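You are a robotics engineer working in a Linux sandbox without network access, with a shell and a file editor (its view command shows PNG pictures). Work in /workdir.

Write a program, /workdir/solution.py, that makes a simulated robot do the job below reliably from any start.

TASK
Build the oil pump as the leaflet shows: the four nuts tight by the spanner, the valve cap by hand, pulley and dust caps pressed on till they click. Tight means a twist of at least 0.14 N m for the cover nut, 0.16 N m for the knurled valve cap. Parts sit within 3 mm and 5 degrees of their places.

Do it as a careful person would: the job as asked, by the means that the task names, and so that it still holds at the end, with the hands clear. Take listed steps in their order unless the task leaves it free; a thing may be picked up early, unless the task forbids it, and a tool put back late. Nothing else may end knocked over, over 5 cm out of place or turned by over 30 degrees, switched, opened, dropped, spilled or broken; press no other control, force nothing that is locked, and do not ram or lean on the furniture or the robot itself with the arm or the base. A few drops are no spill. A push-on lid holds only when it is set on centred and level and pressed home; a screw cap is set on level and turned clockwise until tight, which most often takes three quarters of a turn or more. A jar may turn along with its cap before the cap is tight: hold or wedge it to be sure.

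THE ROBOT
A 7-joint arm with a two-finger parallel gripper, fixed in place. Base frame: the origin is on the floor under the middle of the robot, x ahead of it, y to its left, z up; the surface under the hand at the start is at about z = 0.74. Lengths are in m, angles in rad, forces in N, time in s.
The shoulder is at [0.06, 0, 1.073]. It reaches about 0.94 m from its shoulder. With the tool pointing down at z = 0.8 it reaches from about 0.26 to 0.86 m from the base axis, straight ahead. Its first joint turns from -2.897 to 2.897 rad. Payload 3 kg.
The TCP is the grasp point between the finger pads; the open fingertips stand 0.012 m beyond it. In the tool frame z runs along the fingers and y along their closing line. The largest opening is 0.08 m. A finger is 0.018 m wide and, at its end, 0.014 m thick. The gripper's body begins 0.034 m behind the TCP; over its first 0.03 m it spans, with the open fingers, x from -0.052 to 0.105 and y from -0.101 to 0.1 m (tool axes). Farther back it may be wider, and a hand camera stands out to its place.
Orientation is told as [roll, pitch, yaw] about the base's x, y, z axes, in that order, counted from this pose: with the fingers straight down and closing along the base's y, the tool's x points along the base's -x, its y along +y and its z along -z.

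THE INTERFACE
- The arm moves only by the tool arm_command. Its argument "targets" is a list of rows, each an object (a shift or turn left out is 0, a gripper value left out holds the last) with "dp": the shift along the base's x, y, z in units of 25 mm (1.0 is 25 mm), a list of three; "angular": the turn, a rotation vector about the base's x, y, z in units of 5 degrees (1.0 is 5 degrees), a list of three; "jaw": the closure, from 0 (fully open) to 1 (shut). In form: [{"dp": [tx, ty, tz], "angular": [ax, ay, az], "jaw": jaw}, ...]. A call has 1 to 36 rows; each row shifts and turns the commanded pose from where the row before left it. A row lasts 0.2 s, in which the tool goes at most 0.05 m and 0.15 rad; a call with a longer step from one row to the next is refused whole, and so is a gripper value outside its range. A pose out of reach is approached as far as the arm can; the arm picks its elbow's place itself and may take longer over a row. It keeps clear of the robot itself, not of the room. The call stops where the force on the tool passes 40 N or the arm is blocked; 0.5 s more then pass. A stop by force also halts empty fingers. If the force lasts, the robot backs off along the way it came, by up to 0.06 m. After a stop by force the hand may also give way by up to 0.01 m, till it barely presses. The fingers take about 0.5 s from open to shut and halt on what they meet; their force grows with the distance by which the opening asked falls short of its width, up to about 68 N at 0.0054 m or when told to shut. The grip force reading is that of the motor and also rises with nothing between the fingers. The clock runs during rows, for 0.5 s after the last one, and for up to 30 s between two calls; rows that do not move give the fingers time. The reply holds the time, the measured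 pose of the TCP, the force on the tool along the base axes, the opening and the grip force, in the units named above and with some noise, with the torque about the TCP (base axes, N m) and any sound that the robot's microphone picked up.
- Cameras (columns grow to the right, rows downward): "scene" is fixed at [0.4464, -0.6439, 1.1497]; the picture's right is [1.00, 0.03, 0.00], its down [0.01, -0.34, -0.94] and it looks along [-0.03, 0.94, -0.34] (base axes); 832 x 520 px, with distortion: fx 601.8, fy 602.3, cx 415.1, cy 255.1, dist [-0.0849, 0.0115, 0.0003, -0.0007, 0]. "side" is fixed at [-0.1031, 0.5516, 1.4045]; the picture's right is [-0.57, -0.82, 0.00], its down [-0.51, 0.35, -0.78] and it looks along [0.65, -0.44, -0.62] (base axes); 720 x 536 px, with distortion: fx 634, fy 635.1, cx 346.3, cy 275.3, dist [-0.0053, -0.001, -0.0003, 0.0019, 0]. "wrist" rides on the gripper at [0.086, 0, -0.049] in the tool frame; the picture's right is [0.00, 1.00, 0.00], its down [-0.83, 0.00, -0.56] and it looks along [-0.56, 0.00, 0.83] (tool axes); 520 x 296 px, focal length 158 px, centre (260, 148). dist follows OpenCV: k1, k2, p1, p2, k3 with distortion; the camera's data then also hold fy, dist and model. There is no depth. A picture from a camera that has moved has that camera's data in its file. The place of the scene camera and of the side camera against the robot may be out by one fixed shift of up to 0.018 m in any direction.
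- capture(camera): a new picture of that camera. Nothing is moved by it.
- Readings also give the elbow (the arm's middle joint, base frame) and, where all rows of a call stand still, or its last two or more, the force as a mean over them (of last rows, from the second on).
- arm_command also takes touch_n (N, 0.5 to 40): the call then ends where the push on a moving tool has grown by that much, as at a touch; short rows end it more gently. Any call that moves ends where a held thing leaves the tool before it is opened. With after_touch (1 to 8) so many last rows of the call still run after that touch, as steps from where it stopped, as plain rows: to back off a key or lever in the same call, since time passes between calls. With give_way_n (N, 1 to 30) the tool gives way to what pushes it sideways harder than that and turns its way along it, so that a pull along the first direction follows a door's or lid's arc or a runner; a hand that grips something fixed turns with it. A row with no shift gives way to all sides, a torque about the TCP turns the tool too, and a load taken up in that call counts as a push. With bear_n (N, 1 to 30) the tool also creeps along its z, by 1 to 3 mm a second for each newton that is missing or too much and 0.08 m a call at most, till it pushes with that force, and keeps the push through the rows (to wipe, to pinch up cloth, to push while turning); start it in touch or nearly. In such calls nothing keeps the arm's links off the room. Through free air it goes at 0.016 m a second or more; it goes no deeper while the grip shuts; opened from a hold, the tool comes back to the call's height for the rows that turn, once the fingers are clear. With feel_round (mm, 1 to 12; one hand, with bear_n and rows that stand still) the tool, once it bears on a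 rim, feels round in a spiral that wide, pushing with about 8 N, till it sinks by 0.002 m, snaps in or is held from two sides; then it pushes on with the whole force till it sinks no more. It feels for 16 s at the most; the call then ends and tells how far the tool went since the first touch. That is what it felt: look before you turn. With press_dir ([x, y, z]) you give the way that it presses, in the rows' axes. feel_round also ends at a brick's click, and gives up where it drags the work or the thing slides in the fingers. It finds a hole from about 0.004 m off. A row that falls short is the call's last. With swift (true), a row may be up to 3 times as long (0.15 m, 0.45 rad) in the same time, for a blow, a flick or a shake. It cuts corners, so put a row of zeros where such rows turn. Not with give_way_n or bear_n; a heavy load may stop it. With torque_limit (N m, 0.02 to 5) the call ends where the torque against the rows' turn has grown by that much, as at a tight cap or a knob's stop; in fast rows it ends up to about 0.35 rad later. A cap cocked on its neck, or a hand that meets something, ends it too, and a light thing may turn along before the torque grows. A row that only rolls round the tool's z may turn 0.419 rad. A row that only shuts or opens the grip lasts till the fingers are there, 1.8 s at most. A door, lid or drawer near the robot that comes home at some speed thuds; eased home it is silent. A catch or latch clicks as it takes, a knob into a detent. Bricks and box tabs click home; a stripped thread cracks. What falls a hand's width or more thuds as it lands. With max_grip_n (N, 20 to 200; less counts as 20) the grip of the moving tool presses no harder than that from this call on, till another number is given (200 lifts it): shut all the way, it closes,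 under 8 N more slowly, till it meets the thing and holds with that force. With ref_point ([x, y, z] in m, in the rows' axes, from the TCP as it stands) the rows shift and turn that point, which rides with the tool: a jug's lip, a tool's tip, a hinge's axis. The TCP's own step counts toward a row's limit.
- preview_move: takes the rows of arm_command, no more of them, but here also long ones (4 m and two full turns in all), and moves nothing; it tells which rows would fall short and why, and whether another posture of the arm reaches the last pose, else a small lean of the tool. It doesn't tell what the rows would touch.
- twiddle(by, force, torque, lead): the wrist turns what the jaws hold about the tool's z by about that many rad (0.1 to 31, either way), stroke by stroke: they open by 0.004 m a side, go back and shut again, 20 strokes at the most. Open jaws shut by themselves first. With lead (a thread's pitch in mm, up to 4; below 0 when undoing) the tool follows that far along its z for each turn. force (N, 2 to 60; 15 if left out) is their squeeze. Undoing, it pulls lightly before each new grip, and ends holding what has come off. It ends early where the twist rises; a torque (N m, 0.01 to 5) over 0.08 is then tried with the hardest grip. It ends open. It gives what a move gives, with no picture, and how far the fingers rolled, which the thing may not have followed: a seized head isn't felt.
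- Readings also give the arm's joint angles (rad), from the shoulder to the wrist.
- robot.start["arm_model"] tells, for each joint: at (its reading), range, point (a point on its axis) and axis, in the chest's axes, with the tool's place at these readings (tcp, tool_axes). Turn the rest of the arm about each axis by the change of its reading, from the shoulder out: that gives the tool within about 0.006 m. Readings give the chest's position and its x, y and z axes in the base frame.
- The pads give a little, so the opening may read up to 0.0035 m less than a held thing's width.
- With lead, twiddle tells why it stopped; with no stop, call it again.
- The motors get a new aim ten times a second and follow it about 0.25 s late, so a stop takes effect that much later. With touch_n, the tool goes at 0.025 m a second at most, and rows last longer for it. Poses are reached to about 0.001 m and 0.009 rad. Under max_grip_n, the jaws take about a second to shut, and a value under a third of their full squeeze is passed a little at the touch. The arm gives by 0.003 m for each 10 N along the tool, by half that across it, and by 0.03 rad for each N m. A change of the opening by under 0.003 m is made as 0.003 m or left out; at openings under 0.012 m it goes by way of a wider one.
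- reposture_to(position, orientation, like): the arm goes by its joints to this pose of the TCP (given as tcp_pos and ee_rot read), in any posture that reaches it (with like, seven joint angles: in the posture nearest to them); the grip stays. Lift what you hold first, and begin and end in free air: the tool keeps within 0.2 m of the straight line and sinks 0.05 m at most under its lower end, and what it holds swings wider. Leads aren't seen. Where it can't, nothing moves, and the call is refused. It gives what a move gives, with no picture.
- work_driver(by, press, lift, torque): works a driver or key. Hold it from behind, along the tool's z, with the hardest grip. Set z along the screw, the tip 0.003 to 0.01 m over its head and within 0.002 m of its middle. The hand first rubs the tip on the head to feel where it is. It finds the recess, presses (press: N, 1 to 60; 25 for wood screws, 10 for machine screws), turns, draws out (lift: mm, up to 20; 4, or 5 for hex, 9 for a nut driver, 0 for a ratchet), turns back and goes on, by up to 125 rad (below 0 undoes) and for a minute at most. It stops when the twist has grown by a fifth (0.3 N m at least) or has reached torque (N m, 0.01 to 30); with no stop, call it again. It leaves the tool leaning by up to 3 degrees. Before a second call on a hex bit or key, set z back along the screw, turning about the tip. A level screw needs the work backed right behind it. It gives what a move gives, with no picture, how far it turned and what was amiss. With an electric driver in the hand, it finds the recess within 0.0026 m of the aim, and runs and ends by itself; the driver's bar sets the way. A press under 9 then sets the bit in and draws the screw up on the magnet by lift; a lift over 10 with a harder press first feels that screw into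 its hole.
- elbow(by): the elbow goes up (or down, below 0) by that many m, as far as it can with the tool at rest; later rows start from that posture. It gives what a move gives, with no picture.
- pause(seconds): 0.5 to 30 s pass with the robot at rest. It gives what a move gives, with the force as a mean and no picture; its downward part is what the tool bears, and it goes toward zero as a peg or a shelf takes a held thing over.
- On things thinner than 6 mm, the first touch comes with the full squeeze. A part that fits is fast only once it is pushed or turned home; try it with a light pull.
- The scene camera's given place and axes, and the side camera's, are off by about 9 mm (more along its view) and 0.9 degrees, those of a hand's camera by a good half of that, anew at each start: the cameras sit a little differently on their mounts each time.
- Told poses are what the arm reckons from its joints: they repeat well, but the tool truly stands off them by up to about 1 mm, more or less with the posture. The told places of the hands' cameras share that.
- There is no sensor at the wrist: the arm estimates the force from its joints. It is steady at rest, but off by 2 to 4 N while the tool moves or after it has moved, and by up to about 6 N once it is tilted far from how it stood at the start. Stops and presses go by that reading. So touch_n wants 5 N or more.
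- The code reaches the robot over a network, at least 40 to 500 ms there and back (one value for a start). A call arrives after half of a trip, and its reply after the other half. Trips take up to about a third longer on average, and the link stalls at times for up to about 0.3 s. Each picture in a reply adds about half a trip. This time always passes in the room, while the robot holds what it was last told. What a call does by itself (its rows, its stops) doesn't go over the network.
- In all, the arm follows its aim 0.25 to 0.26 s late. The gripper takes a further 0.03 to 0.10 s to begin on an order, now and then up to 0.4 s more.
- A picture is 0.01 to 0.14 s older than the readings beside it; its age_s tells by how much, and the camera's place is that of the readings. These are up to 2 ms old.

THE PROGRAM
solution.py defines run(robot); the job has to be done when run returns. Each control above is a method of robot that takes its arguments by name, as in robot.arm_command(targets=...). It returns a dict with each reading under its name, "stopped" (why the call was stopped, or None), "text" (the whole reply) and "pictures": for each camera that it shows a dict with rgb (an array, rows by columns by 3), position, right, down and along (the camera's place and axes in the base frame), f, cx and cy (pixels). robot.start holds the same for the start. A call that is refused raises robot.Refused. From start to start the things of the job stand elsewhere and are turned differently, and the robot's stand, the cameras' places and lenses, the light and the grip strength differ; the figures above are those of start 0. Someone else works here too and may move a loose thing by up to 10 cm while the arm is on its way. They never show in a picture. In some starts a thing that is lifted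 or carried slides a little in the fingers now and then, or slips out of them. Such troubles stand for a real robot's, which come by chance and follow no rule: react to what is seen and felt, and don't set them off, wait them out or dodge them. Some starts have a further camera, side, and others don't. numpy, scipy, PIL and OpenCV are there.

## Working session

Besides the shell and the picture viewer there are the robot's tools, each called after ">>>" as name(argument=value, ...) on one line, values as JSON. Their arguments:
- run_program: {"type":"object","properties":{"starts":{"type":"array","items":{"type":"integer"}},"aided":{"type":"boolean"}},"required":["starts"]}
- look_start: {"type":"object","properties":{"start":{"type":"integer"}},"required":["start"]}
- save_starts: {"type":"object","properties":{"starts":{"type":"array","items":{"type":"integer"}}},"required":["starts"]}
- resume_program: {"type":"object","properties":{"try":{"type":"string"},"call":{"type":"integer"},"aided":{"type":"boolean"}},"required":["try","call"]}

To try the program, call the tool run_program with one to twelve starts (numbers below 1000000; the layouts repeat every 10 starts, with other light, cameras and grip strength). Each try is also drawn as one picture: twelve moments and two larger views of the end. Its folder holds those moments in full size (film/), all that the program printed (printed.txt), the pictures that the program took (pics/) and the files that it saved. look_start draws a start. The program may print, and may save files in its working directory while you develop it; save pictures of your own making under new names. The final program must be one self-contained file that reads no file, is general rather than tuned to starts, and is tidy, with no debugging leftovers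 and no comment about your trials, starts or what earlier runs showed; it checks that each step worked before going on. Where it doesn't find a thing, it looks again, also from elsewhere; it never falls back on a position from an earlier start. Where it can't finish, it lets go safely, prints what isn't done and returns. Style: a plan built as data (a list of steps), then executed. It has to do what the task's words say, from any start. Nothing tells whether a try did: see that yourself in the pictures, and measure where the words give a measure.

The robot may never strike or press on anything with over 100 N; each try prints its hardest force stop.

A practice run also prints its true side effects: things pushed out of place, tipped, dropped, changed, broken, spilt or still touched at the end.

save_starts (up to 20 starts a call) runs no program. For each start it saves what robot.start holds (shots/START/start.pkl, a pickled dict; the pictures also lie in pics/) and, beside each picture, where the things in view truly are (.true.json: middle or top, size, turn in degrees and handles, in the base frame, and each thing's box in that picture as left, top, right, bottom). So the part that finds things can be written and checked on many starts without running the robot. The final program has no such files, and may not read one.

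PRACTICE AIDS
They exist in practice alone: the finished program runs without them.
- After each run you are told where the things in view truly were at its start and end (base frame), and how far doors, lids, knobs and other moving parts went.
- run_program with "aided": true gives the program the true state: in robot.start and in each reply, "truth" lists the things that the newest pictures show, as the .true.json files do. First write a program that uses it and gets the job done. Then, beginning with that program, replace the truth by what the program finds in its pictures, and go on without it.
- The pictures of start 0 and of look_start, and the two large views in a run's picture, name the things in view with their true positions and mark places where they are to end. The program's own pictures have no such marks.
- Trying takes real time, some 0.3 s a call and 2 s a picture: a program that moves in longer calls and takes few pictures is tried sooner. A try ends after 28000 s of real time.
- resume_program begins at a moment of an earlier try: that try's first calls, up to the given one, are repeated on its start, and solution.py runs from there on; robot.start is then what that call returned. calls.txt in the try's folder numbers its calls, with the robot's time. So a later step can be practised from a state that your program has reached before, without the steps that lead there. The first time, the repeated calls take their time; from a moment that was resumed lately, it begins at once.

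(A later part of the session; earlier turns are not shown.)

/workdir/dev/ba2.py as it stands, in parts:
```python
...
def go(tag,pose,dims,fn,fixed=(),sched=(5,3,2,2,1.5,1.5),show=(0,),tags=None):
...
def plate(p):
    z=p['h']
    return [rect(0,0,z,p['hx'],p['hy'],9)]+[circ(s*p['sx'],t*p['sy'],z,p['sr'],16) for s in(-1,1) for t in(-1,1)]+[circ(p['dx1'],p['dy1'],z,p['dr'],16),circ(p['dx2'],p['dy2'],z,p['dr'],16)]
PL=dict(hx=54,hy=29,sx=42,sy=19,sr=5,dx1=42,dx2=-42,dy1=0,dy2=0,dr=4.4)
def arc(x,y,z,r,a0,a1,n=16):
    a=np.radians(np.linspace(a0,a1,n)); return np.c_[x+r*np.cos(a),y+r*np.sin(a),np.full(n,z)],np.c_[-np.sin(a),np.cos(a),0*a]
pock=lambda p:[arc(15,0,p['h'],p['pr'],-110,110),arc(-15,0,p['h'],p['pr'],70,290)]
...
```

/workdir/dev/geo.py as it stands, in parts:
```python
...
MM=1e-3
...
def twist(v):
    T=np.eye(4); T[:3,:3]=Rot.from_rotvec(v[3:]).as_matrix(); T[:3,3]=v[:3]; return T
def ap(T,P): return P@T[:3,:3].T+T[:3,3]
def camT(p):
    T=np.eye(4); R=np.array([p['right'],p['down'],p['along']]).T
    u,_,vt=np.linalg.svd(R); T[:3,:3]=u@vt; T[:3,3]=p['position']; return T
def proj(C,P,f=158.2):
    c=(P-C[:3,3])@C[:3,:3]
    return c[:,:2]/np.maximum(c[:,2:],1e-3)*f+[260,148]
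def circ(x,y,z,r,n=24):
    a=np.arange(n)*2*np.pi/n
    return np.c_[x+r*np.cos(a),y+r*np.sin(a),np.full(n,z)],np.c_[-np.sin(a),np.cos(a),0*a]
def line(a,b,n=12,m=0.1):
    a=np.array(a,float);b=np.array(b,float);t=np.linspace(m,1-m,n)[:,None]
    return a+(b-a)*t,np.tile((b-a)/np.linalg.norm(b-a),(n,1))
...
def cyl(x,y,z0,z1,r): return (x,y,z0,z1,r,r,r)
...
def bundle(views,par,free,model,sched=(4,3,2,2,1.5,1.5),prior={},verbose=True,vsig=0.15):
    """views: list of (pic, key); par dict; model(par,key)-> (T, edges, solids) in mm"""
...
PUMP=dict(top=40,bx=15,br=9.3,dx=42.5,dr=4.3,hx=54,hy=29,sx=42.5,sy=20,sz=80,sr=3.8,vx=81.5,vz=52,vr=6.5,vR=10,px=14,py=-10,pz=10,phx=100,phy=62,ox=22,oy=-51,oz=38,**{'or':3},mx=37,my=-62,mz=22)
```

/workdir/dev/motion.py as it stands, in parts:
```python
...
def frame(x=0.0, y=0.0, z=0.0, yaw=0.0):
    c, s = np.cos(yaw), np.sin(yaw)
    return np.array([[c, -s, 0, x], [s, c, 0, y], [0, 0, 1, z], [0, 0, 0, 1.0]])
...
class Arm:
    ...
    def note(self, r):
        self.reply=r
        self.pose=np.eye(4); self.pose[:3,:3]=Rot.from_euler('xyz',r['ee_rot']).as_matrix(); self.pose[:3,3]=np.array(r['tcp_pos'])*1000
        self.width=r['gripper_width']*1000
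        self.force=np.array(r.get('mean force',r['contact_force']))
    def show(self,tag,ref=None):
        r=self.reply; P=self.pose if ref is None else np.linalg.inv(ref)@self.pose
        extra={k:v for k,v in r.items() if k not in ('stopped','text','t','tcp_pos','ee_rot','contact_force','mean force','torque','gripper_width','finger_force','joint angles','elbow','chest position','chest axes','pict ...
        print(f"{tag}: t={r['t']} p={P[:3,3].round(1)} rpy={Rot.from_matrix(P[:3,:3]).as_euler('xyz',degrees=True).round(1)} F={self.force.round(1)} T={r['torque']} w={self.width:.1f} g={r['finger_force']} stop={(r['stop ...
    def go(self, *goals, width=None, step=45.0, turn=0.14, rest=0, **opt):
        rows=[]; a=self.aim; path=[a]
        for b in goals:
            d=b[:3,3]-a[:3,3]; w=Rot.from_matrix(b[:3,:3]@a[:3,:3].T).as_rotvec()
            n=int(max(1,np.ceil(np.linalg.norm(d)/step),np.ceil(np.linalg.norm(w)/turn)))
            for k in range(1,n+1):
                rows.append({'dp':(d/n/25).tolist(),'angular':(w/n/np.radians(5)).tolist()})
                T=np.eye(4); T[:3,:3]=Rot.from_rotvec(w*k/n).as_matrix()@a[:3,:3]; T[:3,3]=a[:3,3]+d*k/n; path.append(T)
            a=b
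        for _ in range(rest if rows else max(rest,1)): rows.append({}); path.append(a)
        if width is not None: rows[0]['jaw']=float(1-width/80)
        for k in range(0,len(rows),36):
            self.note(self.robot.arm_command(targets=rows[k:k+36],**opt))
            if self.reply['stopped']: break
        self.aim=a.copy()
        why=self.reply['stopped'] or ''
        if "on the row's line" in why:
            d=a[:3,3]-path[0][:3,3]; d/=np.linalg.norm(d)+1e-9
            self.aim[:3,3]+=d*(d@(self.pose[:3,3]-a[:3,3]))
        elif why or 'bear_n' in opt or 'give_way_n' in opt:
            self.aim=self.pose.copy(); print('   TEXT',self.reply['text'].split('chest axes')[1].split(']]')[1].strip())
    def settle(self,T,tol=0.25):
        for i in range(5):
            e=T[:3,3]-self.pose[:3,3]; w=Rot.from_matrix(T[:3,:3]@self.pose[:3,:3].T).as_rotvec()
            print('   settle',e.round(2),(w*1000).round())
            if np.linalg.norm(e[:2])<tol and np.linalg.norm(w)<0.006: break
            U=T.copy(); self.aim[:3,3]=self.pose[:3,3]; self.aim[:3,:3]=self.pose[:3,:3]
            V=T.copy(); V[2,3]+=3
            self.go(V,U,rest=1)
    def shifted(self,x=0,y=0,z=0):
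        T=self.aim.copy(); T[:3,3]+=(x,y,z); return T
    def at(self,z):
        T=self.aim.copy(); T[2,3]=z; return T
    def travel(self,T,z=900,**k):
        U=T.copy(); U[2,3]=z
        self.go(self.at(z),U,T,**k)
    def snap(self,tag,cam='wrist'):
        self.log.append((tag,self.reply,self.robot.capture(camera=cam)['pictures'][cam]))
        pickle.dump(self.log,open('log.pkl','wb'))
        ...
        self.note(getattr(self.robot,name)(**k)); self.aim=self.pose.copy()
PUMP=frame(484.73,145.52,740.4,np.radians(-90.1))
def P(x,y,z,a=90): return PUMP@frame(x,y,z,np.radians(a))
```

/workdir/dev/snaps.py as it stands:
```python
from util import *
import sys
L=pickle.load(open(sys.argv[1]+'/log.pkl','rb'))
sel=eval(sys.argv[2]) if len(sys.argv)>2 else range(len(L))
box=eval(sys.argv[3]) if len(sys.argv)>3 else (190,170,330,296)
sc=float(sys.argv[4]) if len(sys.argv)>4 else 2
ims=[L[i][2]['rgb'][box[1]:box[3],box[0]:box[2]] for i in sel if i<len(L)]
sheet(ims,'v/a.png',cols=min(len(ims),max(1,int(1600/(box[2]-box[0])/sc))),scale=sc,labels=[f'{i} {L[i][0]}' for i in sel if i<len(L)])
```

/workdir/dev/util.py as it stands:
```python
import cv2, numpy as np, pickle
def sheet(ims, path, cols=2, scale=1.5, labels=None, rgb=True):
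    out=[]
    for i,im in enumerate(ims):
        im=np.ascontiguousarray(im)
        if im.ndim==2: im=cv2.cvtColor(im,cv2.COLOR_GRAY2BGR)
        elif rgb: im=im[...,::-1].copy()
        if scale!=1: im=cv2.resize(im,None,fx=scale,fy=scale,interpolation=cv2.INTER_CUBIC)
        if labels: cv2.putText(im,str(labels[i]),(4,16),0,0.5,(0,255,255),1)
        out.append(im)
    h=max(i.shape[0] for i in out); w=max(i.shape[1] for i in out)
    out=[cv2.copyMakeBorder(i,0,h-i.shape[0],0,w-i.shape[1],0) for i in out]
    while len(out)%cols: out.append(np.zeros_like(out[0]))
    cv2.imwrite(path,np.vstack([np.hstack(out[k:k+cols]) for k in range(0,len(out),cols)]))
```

View /workdir/v/a.png

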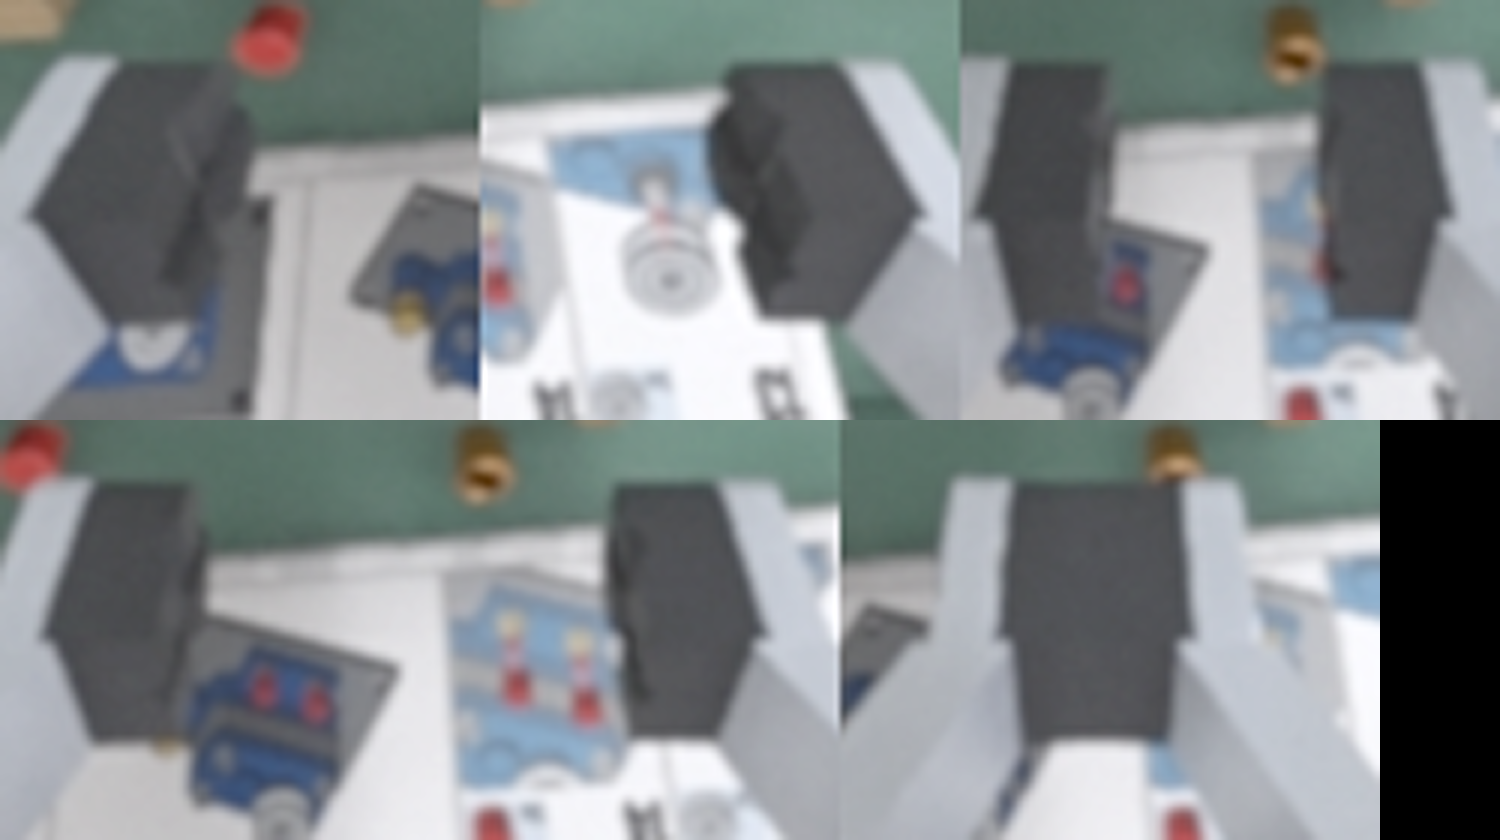

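```bash
cd /workdir; cat > dev/ba3.py <<'EOF'
from geo import *
import geo
geo.GAM=2.2; geo.fingers=lambda uv: np.zeros(len(uv),bool)
L=pickle.load(open('runs/005_start0/log.pkl','rb'))
P0=pickle.load(open('dev/par1.pkl','rb'))
def hand(r):
    T=np.eye(4); T[:3,:3]=Rot.from_euler('xyz',r['ee_rot']).as_matrix(); T[:3,3]=r['tcp_pos']; return T
M=np.array([np.linalg.inv(hand(r))@camT(p) for t,r,p in L]); print('told mount',(M.mean(0)[:3,3]*1000).round(2),(M.std(0)[:3,3]*1000).round(2),M.mean(0)[:3,:3].round(4))
E=twist(np.array([P0[f'Ac{j}'] for j in range(6)])*MM); C=M.mean(0)@E
print('true mount',(C[:3,3]*1000).round(2),C[:3,:3].round(4),'tcp at',proj(C,np.zeros((1,3))))
par=dict(x0=-9,x1=9,z0=-12,z1=5,t0=7.5,t1=7.5,t2=7.5,y=0,g=13,sk=0)
views=[]
for i in range(5):
    views.append((L[i][2],f'k{i}')); par.update({f'k{i}c{j}':P0[f'Ac{j}'] for j in range(6)})
def model(p,k):
    r=L[int(k[1])][1]; w=r['gripper_width']*500; E=[]
    for s in(-1,1):
        Y=lambda t:p['y']+s*(w+t)
        a,b,c=(p['x0'],Y(p['t0']),p['z0']),(p['x0'],Y(p['t1']),p['z1']),(p['x1'],Y(p['t2']),p['z1'])
        E+=[line(a,b,10,0.12),line(b,c,8,0.25),line((p['x0'],Y(2),p['z0']),(p['x0'],Y(6),p['z0']),4,0),line((p['x1'],Y(2),p['z1']),(p['x1'],Y(6),p['z1']),4,0)]
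    return hand(r),E,[cyl(0,0,-90,-80,1)]
par,draw,_=bundle(views,par,['x0','x1','z0','z1','t0','t1','t2','y'],model,sched=(3,2,1.5,1.5,1.5),vsig=0)
sheet([draw(i,4) for i in (4,0,3)],'v/a.png',cols=1,scale=1)
EOF
python3 dev/ba3.py
```

```text
told mount [-85.6    0.83  49.34] [0.75 0.57 0.14] [[-8.000e-04  8.271e-01  5.620e-01]
 [ 1.000e+00  3.000e-04  1.100e-03]
 [ 7.000e-04  5.620e-01 -8.271e-01]]
true mount [-82.18   1.27  46.99] [[-0.0079  0.8247  0.5655]
 [ 0.9999  0.0031  0.0095]
 [ 0.0061  0.5655 -0.8247]] tcp at [[255.90675226 224.48470729]]
rms 0.3 n 260
x0=-9.94(0.25)  x1=8.21(0.32)  z0=-10.76(0.32)  z1=6.15(0.13)  t0=9.29(0.14)  t1=8.41(0.14)  t2=7.88(0.16)  y=1.39(0.03)
```

```bash
cd /workdir; cat > dev/t1.py <<'EOF'
from geo import *
L=pickle.load(open('runs/005_start0/log.pkl','rb'))
def hand(r):
    T=np.eye(4); T[:3,:3]=Rot.from_euler('xyz',r['ee_rot']).as_matrix(); T[:3,3]=r['tcp_pos']; return T
for t,r,p in L[3:30]:
    M=np.linalg.inv(hand(r))@camT(p); d=(M[:3,3]*1000-[-86,0,49])
    print(t,r['tcp_pos'],r['ee_rot'][2],d.round(1),(hand(r)[:3,:3]@d).round(1),M[:3,0].round(4))
for i in range(20):
    s=pickle.load(open(f'shots/{i}/start.pkl','rb')); M=np.linalg.inv(hand(s))@camT(s['pictures']['wrist']); print(i,(M[:3,3]*1000-[-86,0,49]).round(1),M[:3,0].round(4),M[0,2].round(4))
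EOF
python3 dev/t1.py
```

```text
jaw1.0 [0.4799, 0.1305, 0.8997] 0.0 [0.1 1.3 0.4] [0.1 1.3 0.4] [-9.e-04  1.e+00  8.e-04]
jaw0.0 [0.4799, 0.1305, 0.8997] 0.0 [0.1 1.3 0.4] [0.1 1.3 0.4] [-9.e-04  1.e+00  8.e-04]
pump [0.4876, 0.1046, 0.8606] -1.497 [-1.3  0.1  0.3] [-0.   1.3  0.3] [-0.001  1.    -0.   ]
pump [0.5155, 0.1201, 0.8593] -0.703 [-0.6  0.9  0.5] [0.2 1.1 0.5] [-0.e+00  1.e+00  5.e-04]
pump [0.5246, 0.1453, 0.8599] 0.002 [0.3 1.3 0.6] [0.3 1.3 0.6] [0.e+00 1.e+00 2.e-04]
pump [0.5148, 0.1706, 0.8604] 0.696 [1.  1.1 0.4] [0.1 1.5 0.4] [-7.0e-04  1.0e+00  2.2e-03]
pump [0.4884, 0.1859, 0.8602] 1.501 [1.4 0.1 0.3] [0.  1.4 0.3] [-9.e-04  1.e+00  1.e-03]
pump [0.4576, 0.1748, 0.86] 2.304 [ 1.  -1.1  0.2] [0.1 1.5 0.2] [-5.0e-04  1.0e+00 -1.1e-03]
long [0.4252, 0.1252, 0.8503] 0.804 [1.  0.9 0.5] [0.1 1.3 0.5] [-0.001   1.      0.0011]
long [0.434, 0.1046, 0.8504] -0.003 [0.2 1.4 0.3] [0.2 1.4 0.3] [1.e-04 1.e+00 6.e-04]
long [0.4249, 0.0817, 0.8492] -0.802 [-0.4  1.2  0.4] [0.5 1.1 0.4] [4.e-04 1.e+00 2.e-04]
short [0.3595, 0.1614, 0.8301] 0.798 [1.1 0.8 0.7] [0.2 1.3 0.7] [-0.      1.      0.0017]
short [0.3237, 0.1752, 0.8296] 1.606 [ 1.3 -0.   0.5] [-0.   1.3  0.5] [-7.e-04  1.e+00  4.e-04]
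piston [0.3575, 0.278, 0.8001] 1.602 [ 1.3 -0.5  0.3] [0.4 1.4 0.3] [-6.e-04  1.e+00  3.e-04]
piston [0.3872, 0.2666, 0.8003] 0.796 [1.  0.9 0.2] [0.1 1.4 0.2] [-0.001   1.      0.0013]
piston [0.3994, 0.2383, 0.8002] -0.002 [-0.   1.1  0.4] [-0.   1.1  0.4] [-0.0022  1.      0.0011]
chamber [0.4029, 0.4414, 0.8196] -0.097 [0.1 1.3 0.6] [0.2 1.3 0.6] [-7.0e-04  1.0e+00  1.7e-03]
chamber [0.3919, 0.4778, 0.8209] 0.698 [0.9 0.9 0.3] [0.1 1.3 0.3] [-0.0015  1.      0.0017]
chamber [0.3561, 0.4959, 0.8196] 1.499 [ 1.6 -0.1  0.2] [0.2 1.6 0.2] [5.0e-04 1.0e+00 1.3e-03]
gasket [0.456, 0.4855, 0.8196] 1.499 [ 1.2 -0.1  0.3] [0.2 1.2 0.3] [-5.0e-04  1.0e+00  1.3e-03]
gasket [0.49, 0.4684, 0.8199] 0.703 [1.  0.8 0.2] [0.2 1.3 0.2] [-0.0023  1.      0.    ]
gasket [0.5017, 0.4314, 0.8205] -0.098 [0.1 1.5 0.4] [0.3 1.4 0.4] [-0.001   1.      0.0011]
cover [0.6072, 0.4202, 0.8196] -0.105 [-0.3  1.1  0.4] [-0.2  1.1  0.4] [-0.001   1.      0.0017]
cover [0.595, 0.4588, 0.8202] 0.703 [0.7 0.7 0.5] [0.1 1.  0.5] [-3.e-04  1.e+00  7.e-04]
cover [0.5607, 0.4759, 0.8203] 1.498 [1.2 0.1 0.2] [-0.   1.2  0.2] [3.0e-04 1.0e+00 1.2e-03]
pulley [0.4979, 0.3842, 0.8099] 1.503 [1.2 0.1 0.3] [-0.   1.2  0.3] [-0.0014  1.      0.001 ]
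pulley [0.5258, 0.3715, 0.8096] 0.701 [1.  1.  0.5] [0.1 1.4 0.5] [-0.0016  1.      0.0019]
0 [0.  1.1 0.3] [-0.0011  1.      0.0012] 0.5614
1 [ 0.8 -1.   0.5] [ 2.e-03  1.e+00 -3.e-04] 0.5602
2 [-0.5  0.8  0.4] [-1.2e-03  1.0e+00  6.0e-04] 0.5619
3 [1.1 0.5 0.4] [ 1.7e-03  1.0e+00 -7.0e-04] 0.5621
4 [-0.6  0.7  0.5] [-2.e-04  1.e+00  1.e-03] 0.5625
5 [-1.  -0.1  0.2] [9.e-04 1.e+00 8.e-04] 0.5619
6 [ 0.7 -0.7  0.3] [6.e-04 1.e+00 7.e-04] 0.5621
7 [ 0.4 -1.2 -0. ] [ 3.e-04  1.e+00 -2.e-04] 0.5627
8 [ 0.1 -1.2  0.3] [6.0e-04 1.0e+00 2.3e-03] 0.5623
9 [1.4 0.2 0.3] [-4.e-04  1.e+00  6.e-04] 0.5626
10 [ 0.2 -0.9  0.1] [-3.e-04  1.e+00  4.e-04] 0.5633
11 [-0.6 -1.4  0.5] [-4.0e-04  1.0e+00  1.1e-03] 0.5632
12 [ 0.5 -0.7  0.3] [-9.e-04  1.e+00 -1.e-03] 0.5621
13 [-0.1  1.1  0.3] [-2.e-04  1.e+00  6.e-04] 0.5637
14 [-0.7 -0.7  0.1] [-9.e-04  1.e+00 -1.e-03] 0.5633
15 [-0.4 -0.6  0.3] [ 1.2e-03  1.0e+00 -7.0e-04] 0.5618
16 [0.9 0.6 0.3] [5.e-04 1.e+00 4.e-04] 0.5627
17 [ 1.  -0.3  0.1] [ 0.0011  1.     -0.0013] 0.5627
18 [ 0.8 -0.1  0.2] [5.e-04 1.e+00 2.e-04] 0.5618
19 [ 0.8 -0.3  0.4] [-5.e-04  1.e+00 -4.e-04] 0.5621
```

```bash
cd /workdir; cat >> dev/geo.py <<'EOF'
def hand(r):
    T=np.eye(4); T[:3,:3]=Rot.from_euler('xyz',r['ee_rot']).as_matrix(); T[:3,3]=r['tcp_pos']; return T
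_a=np.arcsin(0.5623); MOUNT=np.array([[0,np.cos(_a),np.sin(_a),-.086],[1,0,0,0],[0,np.sin(_a),-np.cos(_a),.049],[0,0,0,1]])
def load(path,mode='hand'):
    L=pickle.load(open(path,'rb'))
    off=np.mean([p['position']-(hand(r)@MOUNT)[:3,3] for t,r,p in L if len(p['rgb'])==296],0)
    for t,r,p in L:
        if len(p['rgb'])!=296: continue
        if mode=='hand':
            C=hand(r)@MOUNT; p['position']=C[:3,3]; p['right'],p['down'],p['along']=C[:3,:3].T
        else: p['position']=p['position']-off
    return L
EOF
cat > dev/ba1.py <<'EOF'
from geo import *
import geo
geo.GAM=2.2
for mode in ('cam','hand'):
    L=load('runs/004_start0/log.pkl',mode)[1:9]+[l for l in load('runs/005_start0/log.pkl',mode) if l[0] in('pump',)]
    par={k:v for k,v in pickle.load(open('dev/par1.pkl','rb')).items() if k[0]!='_'}; par['Ay']=144.2
    views=[(l[2],'A') for l in L]
    par,draw,cams=bundle(views,par,[k for k in par if k not in('top','f')],pump_model,prior={k:2 for k in PUMP},sched=(3,2,2,1.5,1.5,1.5),vsig=0.3)
pickle.dump(par,open('dev/par1.pkl','wb'))
EOF
python3 dev/ba1.py; sed -i "s/^L=pickle.load(open('runs\/005_start0\/log.pkl','rb'))/L=load('runs\/005_start0\/log.pkl')/" dev/ba3.py dev/ba2.py; python3 dev/ba3.py | tail -2
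```

```text
rms 0.196 n 4545
bx=14.97(0.04)  br=9.08(0.03)  dx=41.93(0.10)  dr=4.04(0.03)  hx=53.96(0.13)  hy=29.12(0.07)  sx=41.82(0.11)  sy=18.94(0.06)  sz=83.07(0.13)  sr=2.95(0.02)  vx=81.58(0.19)  vz=53.02(0.11)  vr=6.63(0.04)  vR=9.37(0.04)  px=14.05(0.12)  py=-10.01(0.06)  pz=10.11(0.20)  phx=99.89(0.24)  phy=61.92(0.15)  ox=21.93(0.07)  oy=-50.20(0.13)  oz=38.16(0.15)  or=3.73(0.03)  mx=37.76(0.12)  my=-61.79(0.16)  mz=21.89(0.24)  Ac0=0.39(0.15)  Ac1=1.47(0.28)  Ac2=3.92(0.49)  Ac3=-4.25(0.64)  Ac4=8.59(1.12)  Ac5=-2.76(1.67)  Ax=484.62(0.10)  Ay=144.22(0.10)  Az=740.03(0.45)  Aa=-1572.55(1.96)
view shifts rms [0.08 0.1  0.11]
rms 0.195 n 4546
bx=14.98(0.04)  br=9.09(0.03)  dx=41.95(0.10)  dr=4.05(0.03)  hx=54.00(0.13)  hy=29.15(0.07)  sx=41.89(0.10)  sy=18.98(0.05)  sz=83.05(0.13)  sr=2.95(0.02)  vx=81.62(0.19)  vz=53.08(0.11)  vr=6.63(0.04)  vR=9.38(0.04)  px=14.14(0.12)  py=-9.95(0.06)  pz=10.15(0.20)  phx=99.93(0.24)  phy=61.92(0.15)  ox=21.94(0.07)  oy=-50.22(0.13)  oz=38.13(0.15)  or=3.74(0.03)  mx=37.78(0.12)  my=-61.79(0.16)  mz=21.81(0.24)  Ac0=0.36(0.15)  Ac1=1.33(0.27)  Ac2=4.11(0.49)  Ac3=-4.56(0.63)  Ac4=9.34(1.12)  Ac5=-3.22(1.67)  Ax=484.79(0.10)  Ay=144.04(0.10)  Az=739.75(0.45)  Aa=-1572.35(1.95)
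view shifts rms [0.07 0.12 0.11]
rms 0.306 n 260
x0=-9.96(0.25)  x1=8.22(0.33)  z0=-11.37(0.32)  z1=5.54(0.13)  t0=9.30(0.14)  t1=8.43(0.14)  t2=7.88(0.16)  y=-0.01(0.03)
```

```bash
cd /workdir
cat > dev/ba4.py <<'EOF'
from ba2 import *
go('chamber',(352.3,445.7,754,-95.7),dict(PL,h=20,pr=18.3),lambda p:(plate(p)+pock(p),[]),show=())
go('pulley',(503,330,754,0),dict(h=16,R=22,r=5.3),lambda p:([circ(0,0,p['h'],p['R'],40),circ(0,0,p['h'],p['r'])],[]),sched=(14,10,6,4,2,1.5,1.5),fixed='a',show=())
go('cap',(560,-141.5,754,0),dict(h=18,r=12),lambda p:([circ(0,0,p['h'],p['r'],40)],[]),fixed='a',show=())
go('ring',(414,-247,754,0),dict(h=20,R=11,r=7.5),lambda p:([circ(0,0,p['h'],p['r'],24),arc(0,0,p['h'],p['R'],45,315,24)],[]),fixed='a',sched=(12,8,6,4,2,1.5,1.5),tags=['ring','mid'],show=())
E=twist(np.array([P0[f'Ac{j}'] for j in range(6)])*MM)
def ortho(p,T,hx,hy,s=6):
    gx,gy=np.meshgrid(np.arange(-hx,hx,1/s),np.arange(hy,-hy,-1/s))
    uv=(proj(camT(p)@E,ap(T,np.c_[gx.ravel(),gy.ravel(),0*gx.ravel()]*MM)).reshape(*gx.shape,2)-0.5).astype(np.float32)
    im=cv2.remap(p['rgb'],uv[...,0],uv[...,1],cv2.INTER_CUBIC)
    for x in range(-hx//10*10,hx,10):
        for y in range(-hy//10*10,hy,10): cv2.circle(im,(int((x+hx)*s),int((hy-y)*s)),2 if x or y else 4,(255,0,0),-1)
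    return im
if __name__=='__main__':
    T=frame(.49,-.24,.772,np.radians(5))
    sheet([ortho(l[2],T,110,24) for l in L if l[0]=='mid'],'v/a.png',cols=1,scale=1)
EOF
python3 dev/ba4.py
```

```text
== chamber
rms 0.186 n 486
x=352.39(0.04)  y=445.57(0.04)  a=-1669.05(0.83)  hx=53.85(0.12)  hy=28.78(0.07)  sx=41.93(0.07)  sy=18.98(0.05)  sr=4.70(0.03)  dx1=41.94(0.09)  dx2=-41.93(0.12)  dy1=0.02(0.08)  dy2=-0.04(0.10)  dr=4.38(0.04)  h=19.61(0.13)  pr=18.12(0.06)
yaw -95.62964735545728
== pulley
rms 0.415 n 192
x=501.26(0.20)  y=330.32(0.14)  h=14.81(0.45)  R=18.81(0.17)  r=8.52(0.11)
yaw 0.0
== cap
rms 0.223 n 120
x=560.15(0.16)  y=-141.60(0.09)  h=17.82(0.29)  r=12.17(0.08)
yaw 0.0
== ring
rms 0.338 n 240
x=415.82(0.15)  y=-246.16(0.08)  h=18.81(0.24)  R=15.70(0.13)  r=1.56(0.07)
yaw 0.0
```

View /workdir/v/a.png

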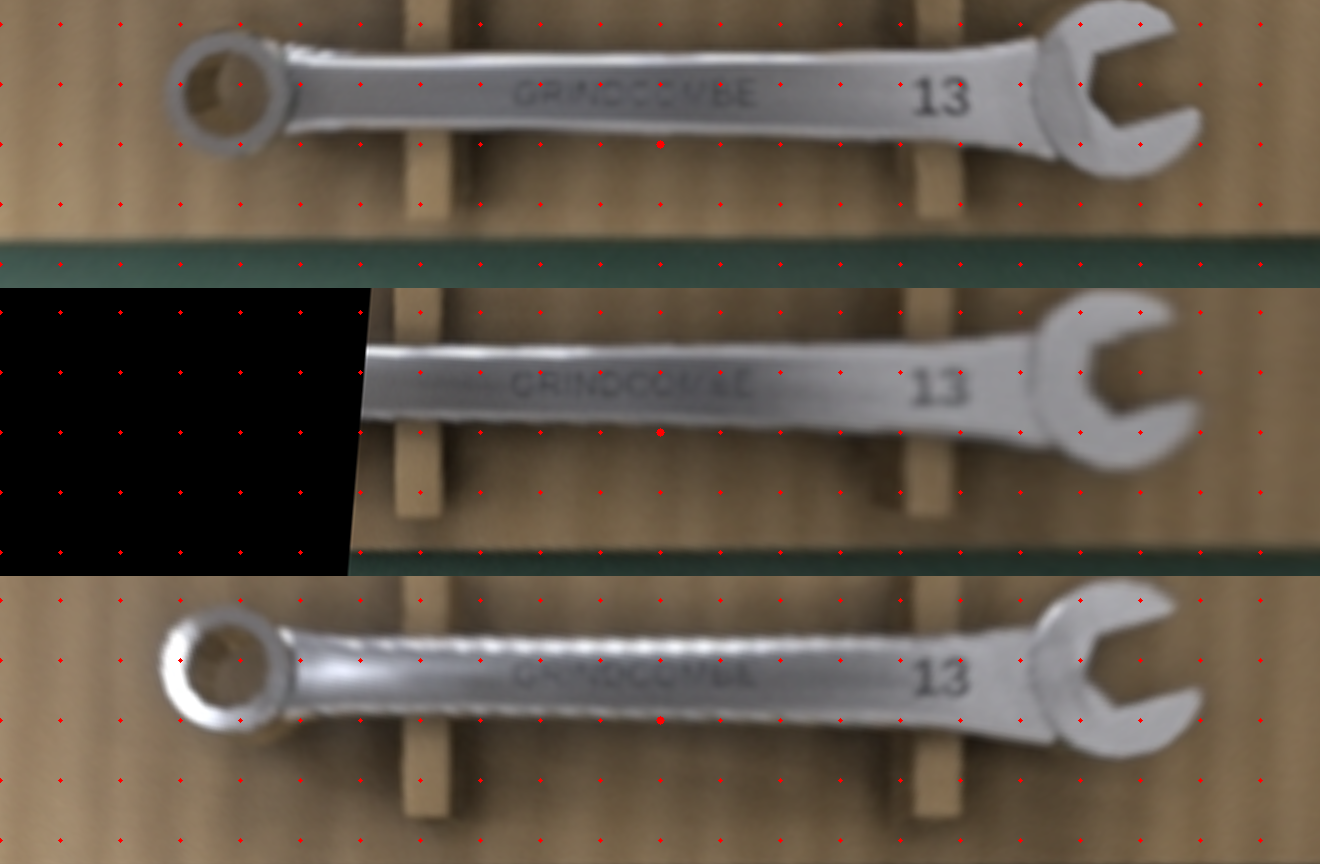

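```bash
cd /workdir; sed -i "s/^go(/0 and go(/" dev/ba4.py; cat > dev/ba5.py <<'EOF'
from ba4 import *
def rot(E,T): return [(ap(T,e[0]),e[1]@T[:3,:3].T) for e in E]
def span(p):
    T=frame(p['rx'],p['ry'],p['rz'])@twist(np.array([0,0,0,0,np.radians(p['tilt']),0]))
    E=rot([circ(0,0,0,p['r'],24),arc(0,0,0,p['R'],50,310,24)],T)
    J=frame(0,0,p['jz'],np.radians(p['ja']))
    E+=rot([line((-2,s*p['g'],0),(10,s*p['g'],0),8) for s in(-1,1)]+[arc(p['ox'],p['oy'],0,p['oR'],70,125,8),arc(p['ox'],p['oy'],0,p['oR'],230,290,8)]+[line((p['b'],0,0),(p['b']+3.9,s*6.7,0),5,0.2) for s in(-1,1)],J)
    for s in(-1,1): E+=[line((-130,p['sy']+s*p['w0'],p['sz']),(-35,p['sy']+s*p['w1'],p['sz']),24,0)]
    return E,[]
a=np.radians(5); c=np.array([490,-240])+np.array([[np.cos(a),-np.sin(a)],[np.sin(a),np.cos(a)]])@[79,9.8]
go('ring',(c[0],c[1],754,5),dict(rx=-151.5,ry=-1,rz=19,tilt=10,r=7.5,R=10.5,jz=18.5,ja=15,g=6.7,ox=-2,oy=-0.5,oR=15,b=-7.8,sy=-1,w0=6,w1=7.4,sz=17),span,tags=['ring','mid','open'],sched=(4,3,2,2,1.5,1.5),show=(1,3,7),fixed=('b',))
T=frame(.5,.33,.770,0)
sheet(out+[ortho(l[2],T,40,40,4) for l in L if l[0]=='pulley'],'v/a.png',cols=3,scale=1)
EOF
python3 dev/ba5.py
```

```text
== ring
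rms 0.255 n 871
x=567.85(0.07)  y=-223.52(0.05)  a=77.62(0.90)  rx=-150.85(0.09)  ry=-2.44(0.15)  rz=18.72(0.12)  tilt=0.15(0.89)  r=7.24(0.05)  R=10.24(0.06)  jz=16.47(0.09)  ja=16.42(0.67)  g=6.82(0.05)  ox=-1.65(0.14)  oy=-0.02(0.08)  oR=14.85(0.05)  sy=-2.45(0.09)  w0=5.93(0.05)  w1=7.07(0.05)  sz=15.14(0.14)
yaw 4.447166600779868
```

View /workdir/v/a.png

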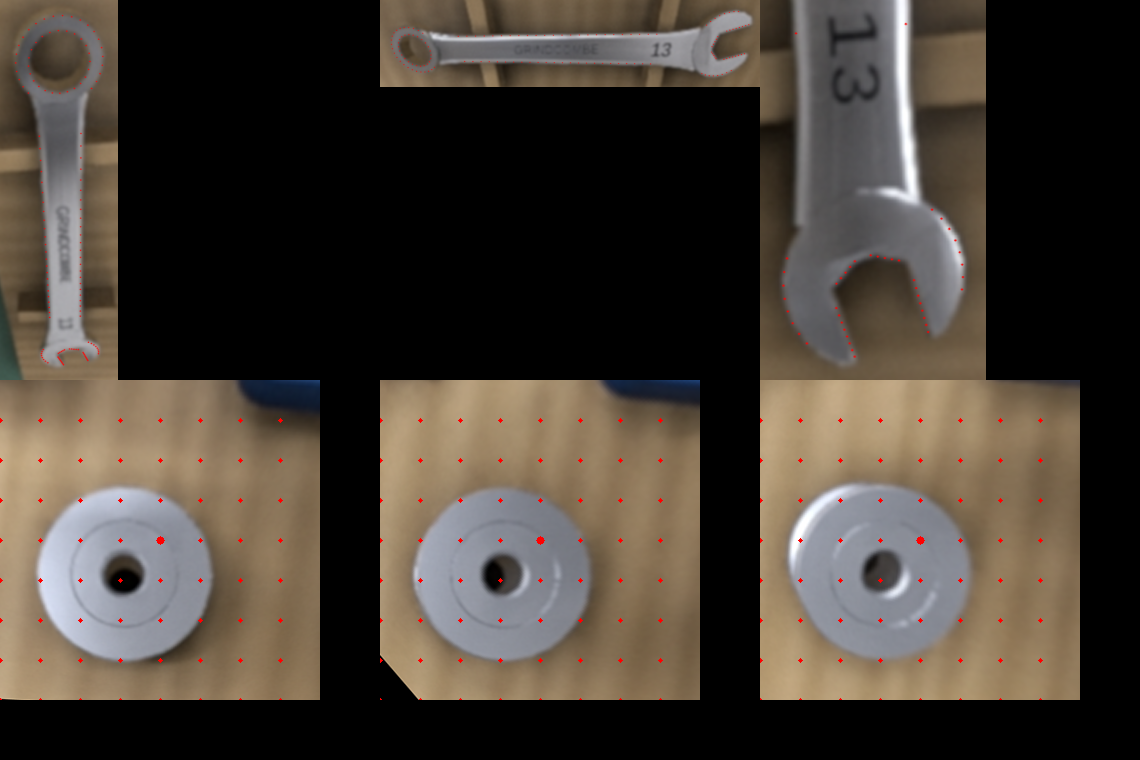

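```bash
cd /workdir
python3 - <<'EOF'
s=open('dev/motion.py').read()
old=s[s.index("    def settle("):s.index("    def shifted")]
new='''    def settle(self,T,tol=0.3):
        for i in range(4):
            e=T[:3,3]-self.pose[:3,3]; w=Rot.from_matrix(T[:3,:3]@self.pose[:3,:3].T).as_rotvec()
            if np.linalg.norm(e[:2])<tol and np.linalg.norm(w)<0.006: break
            self.aim[:3,3]-=0.5*e; self.aim[:3,:3]=Rot.from_rotvec(-0.5*w).as_matrix()@self.aim[:3,:3]
            V=T.copy(); V[2,3]+=6
            self.go(V,T,rest=1)
        print('   settle',i,e.round(2),(w*1000).round())
'''
s=s.replace(old,new).replace("PUMP=frame(484.73,145.52,740.4,","PUMP=frame(484.65,144.05,740.0,")
s=s.replace("; print('   TEXT',self.reply['text'].split('chest axes')[1].split(']]')[1].strip())","").replace("[:60]","[7:120].replace('the force on the tool changed by as much as was asked','touch').split('; the comm')[0]").replace("k.startswith('stopped')","k.startswith('stop')")
s+='''
def pick(A,x,y,z,yaw,w,grip=200,up=30):
    A.travel(frame(x,y,z+40,np.radians(yaw)),width=w)
    A.go(A.at(z),step=20,rest=1); A.settle(frame(x,y,z,np.radians(yaw)))
    A.go(width=0,max_grip_n=grip); A.show('gripped')
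    A.go(A.at(z+up),step=20); A.snap('held')
def lower(A,T,n=6,step=3):
    for i in range(4):
        A.go(T,step=step,touch_n=n); A.show('lower',PUMP)
        if not A.reply['stopped'] or A.pose[2,3]<T[2,3]+2.5: return
        z=A.pose[2,3]
        A.go(rest=3,bear_n=8,feel_round=2); A.show('felt',PUMP)
        if A.pose[2,3]<T[2,3]+2.5 or A.pose[2,3]>z-1: return
        T=A.at(T[2,3])
'''
open('dev/motion.py','w').write(s)
EOF
cat > dev/exp.py <<'EOF'
def run(robot):
    A=Arm(robot)
    pick(A,352.39,445.57,754+16,-95.63+180,80,up=40)
    A.travel(P(0,0,83+16+4,180),rest=1); A.settle(P(0,0,103,180)); A.snap('hover')
    lower(A,P(0,0,55,180))
    A.go(width=70); A.go(A.shifted(z=50),step=15); A.snap('released')
    # long gear: by the shaft
    pick(A,404.1,103.7,740+72,0,30,up=50)
    A.travel(P(-15,0,60+72+3),z=920,rest=1); A.settle(P(-15,0,135)); A.snap('hover')
    lower(A,P(-15,0,40-14+72-2))
    A.go(width=24); A.go(A.shifted(z=30),step=15); A.snap('released')
    pick(A,324.55,125.95,740+35+12,0,30,up=50)
    A.travel(P(15,0,60+47+3,180),rest=1); A.settle(P(15,0,110,180)); A.snap('hover')
    A.go(P(15,0,40-14+47-2,180),step=3,touch_n=6); A.show('lower',PUMP); A.snap('touch')
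EOF
cat dev/motion.py dev/exp.py > solution.py
```

```text
(no output)
```

>>> resume_program(try="007_start0", call=99)

```text
start 0: the program ran to its end; ended at 231 s after 49 calls; force stops 2, the hardest at 40 N; side effects: pump idler gear is still touched; picture: runs/009_start0/film.png
truly, at the start (base frame, m): bronze bush middle [0.61, 0.187, 0.749], turned 179.0 degrees; dowel pin middle [0.356, -0.103, 0.765], turned -85.0 degrees; bronze bush middle [0.646, 0.154, 0.749], turned -109.0 degrees; dowel pin middle [0.361, -0.155, 0.765], turned -85.0 degrees; shaft seal middle [0.582, -0.002, 0.745], turned -87.0 degrees; gear chamber middle [0.353, 0.446, 0.764], turned -96.0 degrees; copper gasket middle [0.452, 0.436, 0.767], turned -96.0 degrees; pump cover middle [0.557, 0.426, 0.764], turned -96.0 degrees; long-shaft gear middle [0.404, 0.104, 0.779], turned -151.0 degrees; short-shaft gear middle [0.325, 0.126, 0.763], turned 132.0 degrees; valve piston middle [0.359, 0.238, 0.748], turned -173.0 degrees; valve spring middle [0.51, -0.141, 0.765], turned -85.0 degrees; cover nut middle [0.406, -0.099, 0.759], turned -85.0 degrees; cover nut middle [0.411, -0.15, 0.759], turned -85.0 degrees; cover nut middle [0.462, 0.058, 0.755], turned 43.0 degrees; cover nut middle [0.46, -0.146, 0.759], turned -85.0 degrees
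truly, at the end (base frame, m): bronze bush middle [0.485, 0.159, 0.771], turned -180.0 degrees; dowel pin middle [0.485, 0.186, 0.789], turned -70.0 degrees; bronze bush middle [0.485, 0.129, 0.771], turned -106.0 degrees; dowel pin middle [0.485, 0.102, 0.789], turned -79.0 degrees; shaft seal middle [0.582, -0.002, 0.745], turned -87.0 degrees; gear chamber middle [0.485, 0.145, 0.79], turned -90.0 degrees; copper gasket middle [0.452, 0.436, 0.767], turned -96.0 degrees; pump cover middle [0.557, 0.426, 0.764], turned -96.0 degrees; long-shaft gear middle [0.486, 0.16, 0.806], turned -150.0 degrees; short-shaft gear middle [0.485, 0.13, 0.79], turned -138.0 degrees; valve piston middle [0.359, 0.238, 0.748], turned -173.0 degrees; valve spring middle [0.51, -0.141, 0.765], turned -85.0 degrees; cover nut middle [0.406, -0.098, 0.759], turned -85.0 degrees; cover nut middle [0.411, -0.15, 0.759], turned -85.0 degrees; cover nut middle [0.462, 0.058, 0.755], turned 43.0 degrees; cover nut middle [0.461, -0.145, 0.759], turned -85.0 degrees
   settle 3 [ 0.29  0.27 -0.3 ] [-5. -2. -0.]
gripped: t=153.4 p=[352.1 445.3 769.8] rpy=[-0.3 -0.4 84.4] F=[-1.2 -0.2  1.6] T=[0.2, -0.19, -0.06] w=57.7 g=68.3 stop= 
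   settle 3 [ 0.25 -0.15 -0.3 ] [ 7. -7.  2.]
lower: t=167.4 p=[-0.2  0.4 56.1] rpy=[-1.000e-01 -1.000e-01  1.799e+02] F=[-1.3  0.4 -4.2] T=[-0.11, -0.23, -0.07] w=57.7 g=67.9 stop= in row 16: touch 
   settle 2 [-0.2  0.2  0.1] [-2.  2. -2.]
gripped: t=178.8 p=[404.3 103.4 812. ] rpy=[-0.4 -0.1  0.1] F=[-0.6 -1.2 -0.2] T=[0.08, -0.03, 0.17] w=10.6 g=68.1 stop= 
   settle 0 [-0.02  0.25 -0.1 ] [ 2. -3. -2.]
lower: t=186.1 p=[-14.9   0.9  99. ] rpy=[-0.2  0.2 90.1] F=[ 0.1 -1.   1. ] T=[0.16, -0.08, 0.23] w=10.6 g=68.2 stop= in row 13: touch 
felt: t=203.3 p=[-16.1   1.6  98.7] rpy=[-0.2  0.4 89.1] F=[-1.   0.   7.2] T=[-0.08, -0.18, 0.11] w=10.6 g=67.4 stop= {'the tool went since the first touch': [0.0007, 0.0011, -0.0001]}
   settle 3 [ 0.55 -0.15 -0.5 ] [ 3. -4.  2.]
gripped: t=217.9 p=[324.5 126.3 787.4] rpy=[ 0.4 -0.3 -0.1] F=[-1.7 -0.1  0.5] T=[0.07, -0.24, 0.12] w=10.8 g=67.8 stop= 
   settle 3 [0.22 0.05 0.2 ] [0. 0. 5.]
lower: t=230.9 p=[14.8  0.1 74.3] rpy=[  0.    0.  179.7] F=[-0.5 -1.1  0.2] T=[0.2, -0.02, 0.17] w=10.8 g=68.4 stop= in row 13: touch
```

```bash
cd /workdir; sed -n '100,150p' runs/009_start0/calls.txt | cut -c1-110 | grep -n -i -E "stop|force" ; tail -3 runs/009_start0/calls.txt; python3 dev/snaps.py runs/009_start0 "range(9)" "(160,110,360,296)" 1.6
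```

```text
146 227.4 s capture
147 230.9 s arm_command
148 231.0 s capture
```

View /workdir/v/a.png

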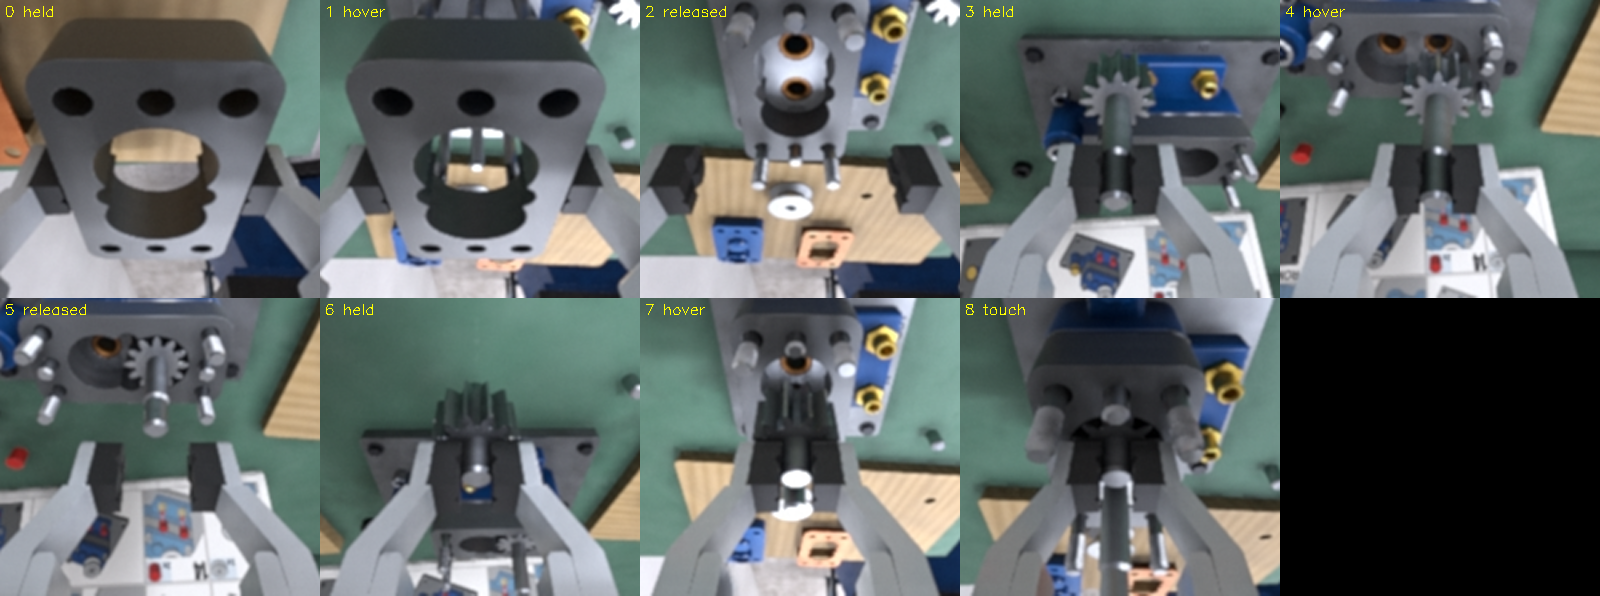

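```bash
cd /workdir; python3 - <<'EOF'
s=open('dev/motion.py').read()
s=s.replace("        self.reply=r\n","        if r.get('stops so far')!=getattr(self,'stops',r.get('stops so far')): print('!!! HARD STOP',r['t'],r['tcp_pos'],r['stopped'])\n        self.stops=r.get('stops so far'); self.reply=r\n")
open('dev/motion.py','w').write(s)
EOF
cat > dev/exp.py <<'EOF'
def run(robot):
    A=Arm(robot)
    A.go(width=20); A.go(A.shifted(z=45),step=15)
    pick(A,452.0,435.8,775,-95.66+180,80,grip=20,up=40)
    A.travel(P(0,0,105+9+4,180),rest=1); A.go(P(0,0,83+9+3,180),step=5,touch_n=6,rest=1); A.settle(P(0,0,95,180)); A.snap('hover')
    lower(A,P(0,0,72.5,180),step=2)
    A.go(width=70); A.go(A.shifted(z=50),step=15); A.snap('released')
    pick(A,556.25,425.6,754+14,-95.64+180,80,up=40)
    A.travel(P(0,0,105+14+4,180),rest=1); A.settle(P(0,0,123,180)); A.snap('hover')
    lower(A,P(0,0,75.5,180),step=2)
    A.go(width=70); A.go(A.shifted(z=50),step=15); A.snap('released')
    pick(A,410.6,-150.0,754+2+12,5,30,up=30)
    A.travel(P(42,19,83+14+3,90),rest=1); A.settle(P(42,19,100)); A.snap('hover')
    A.go(P(42,19,90),step=1,touch_n=5); A.show('on',PUMP); A.snap('on')
EOF
cat dev/motion.py dev/exp.py > solution.py
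```

```text
(no output)
```

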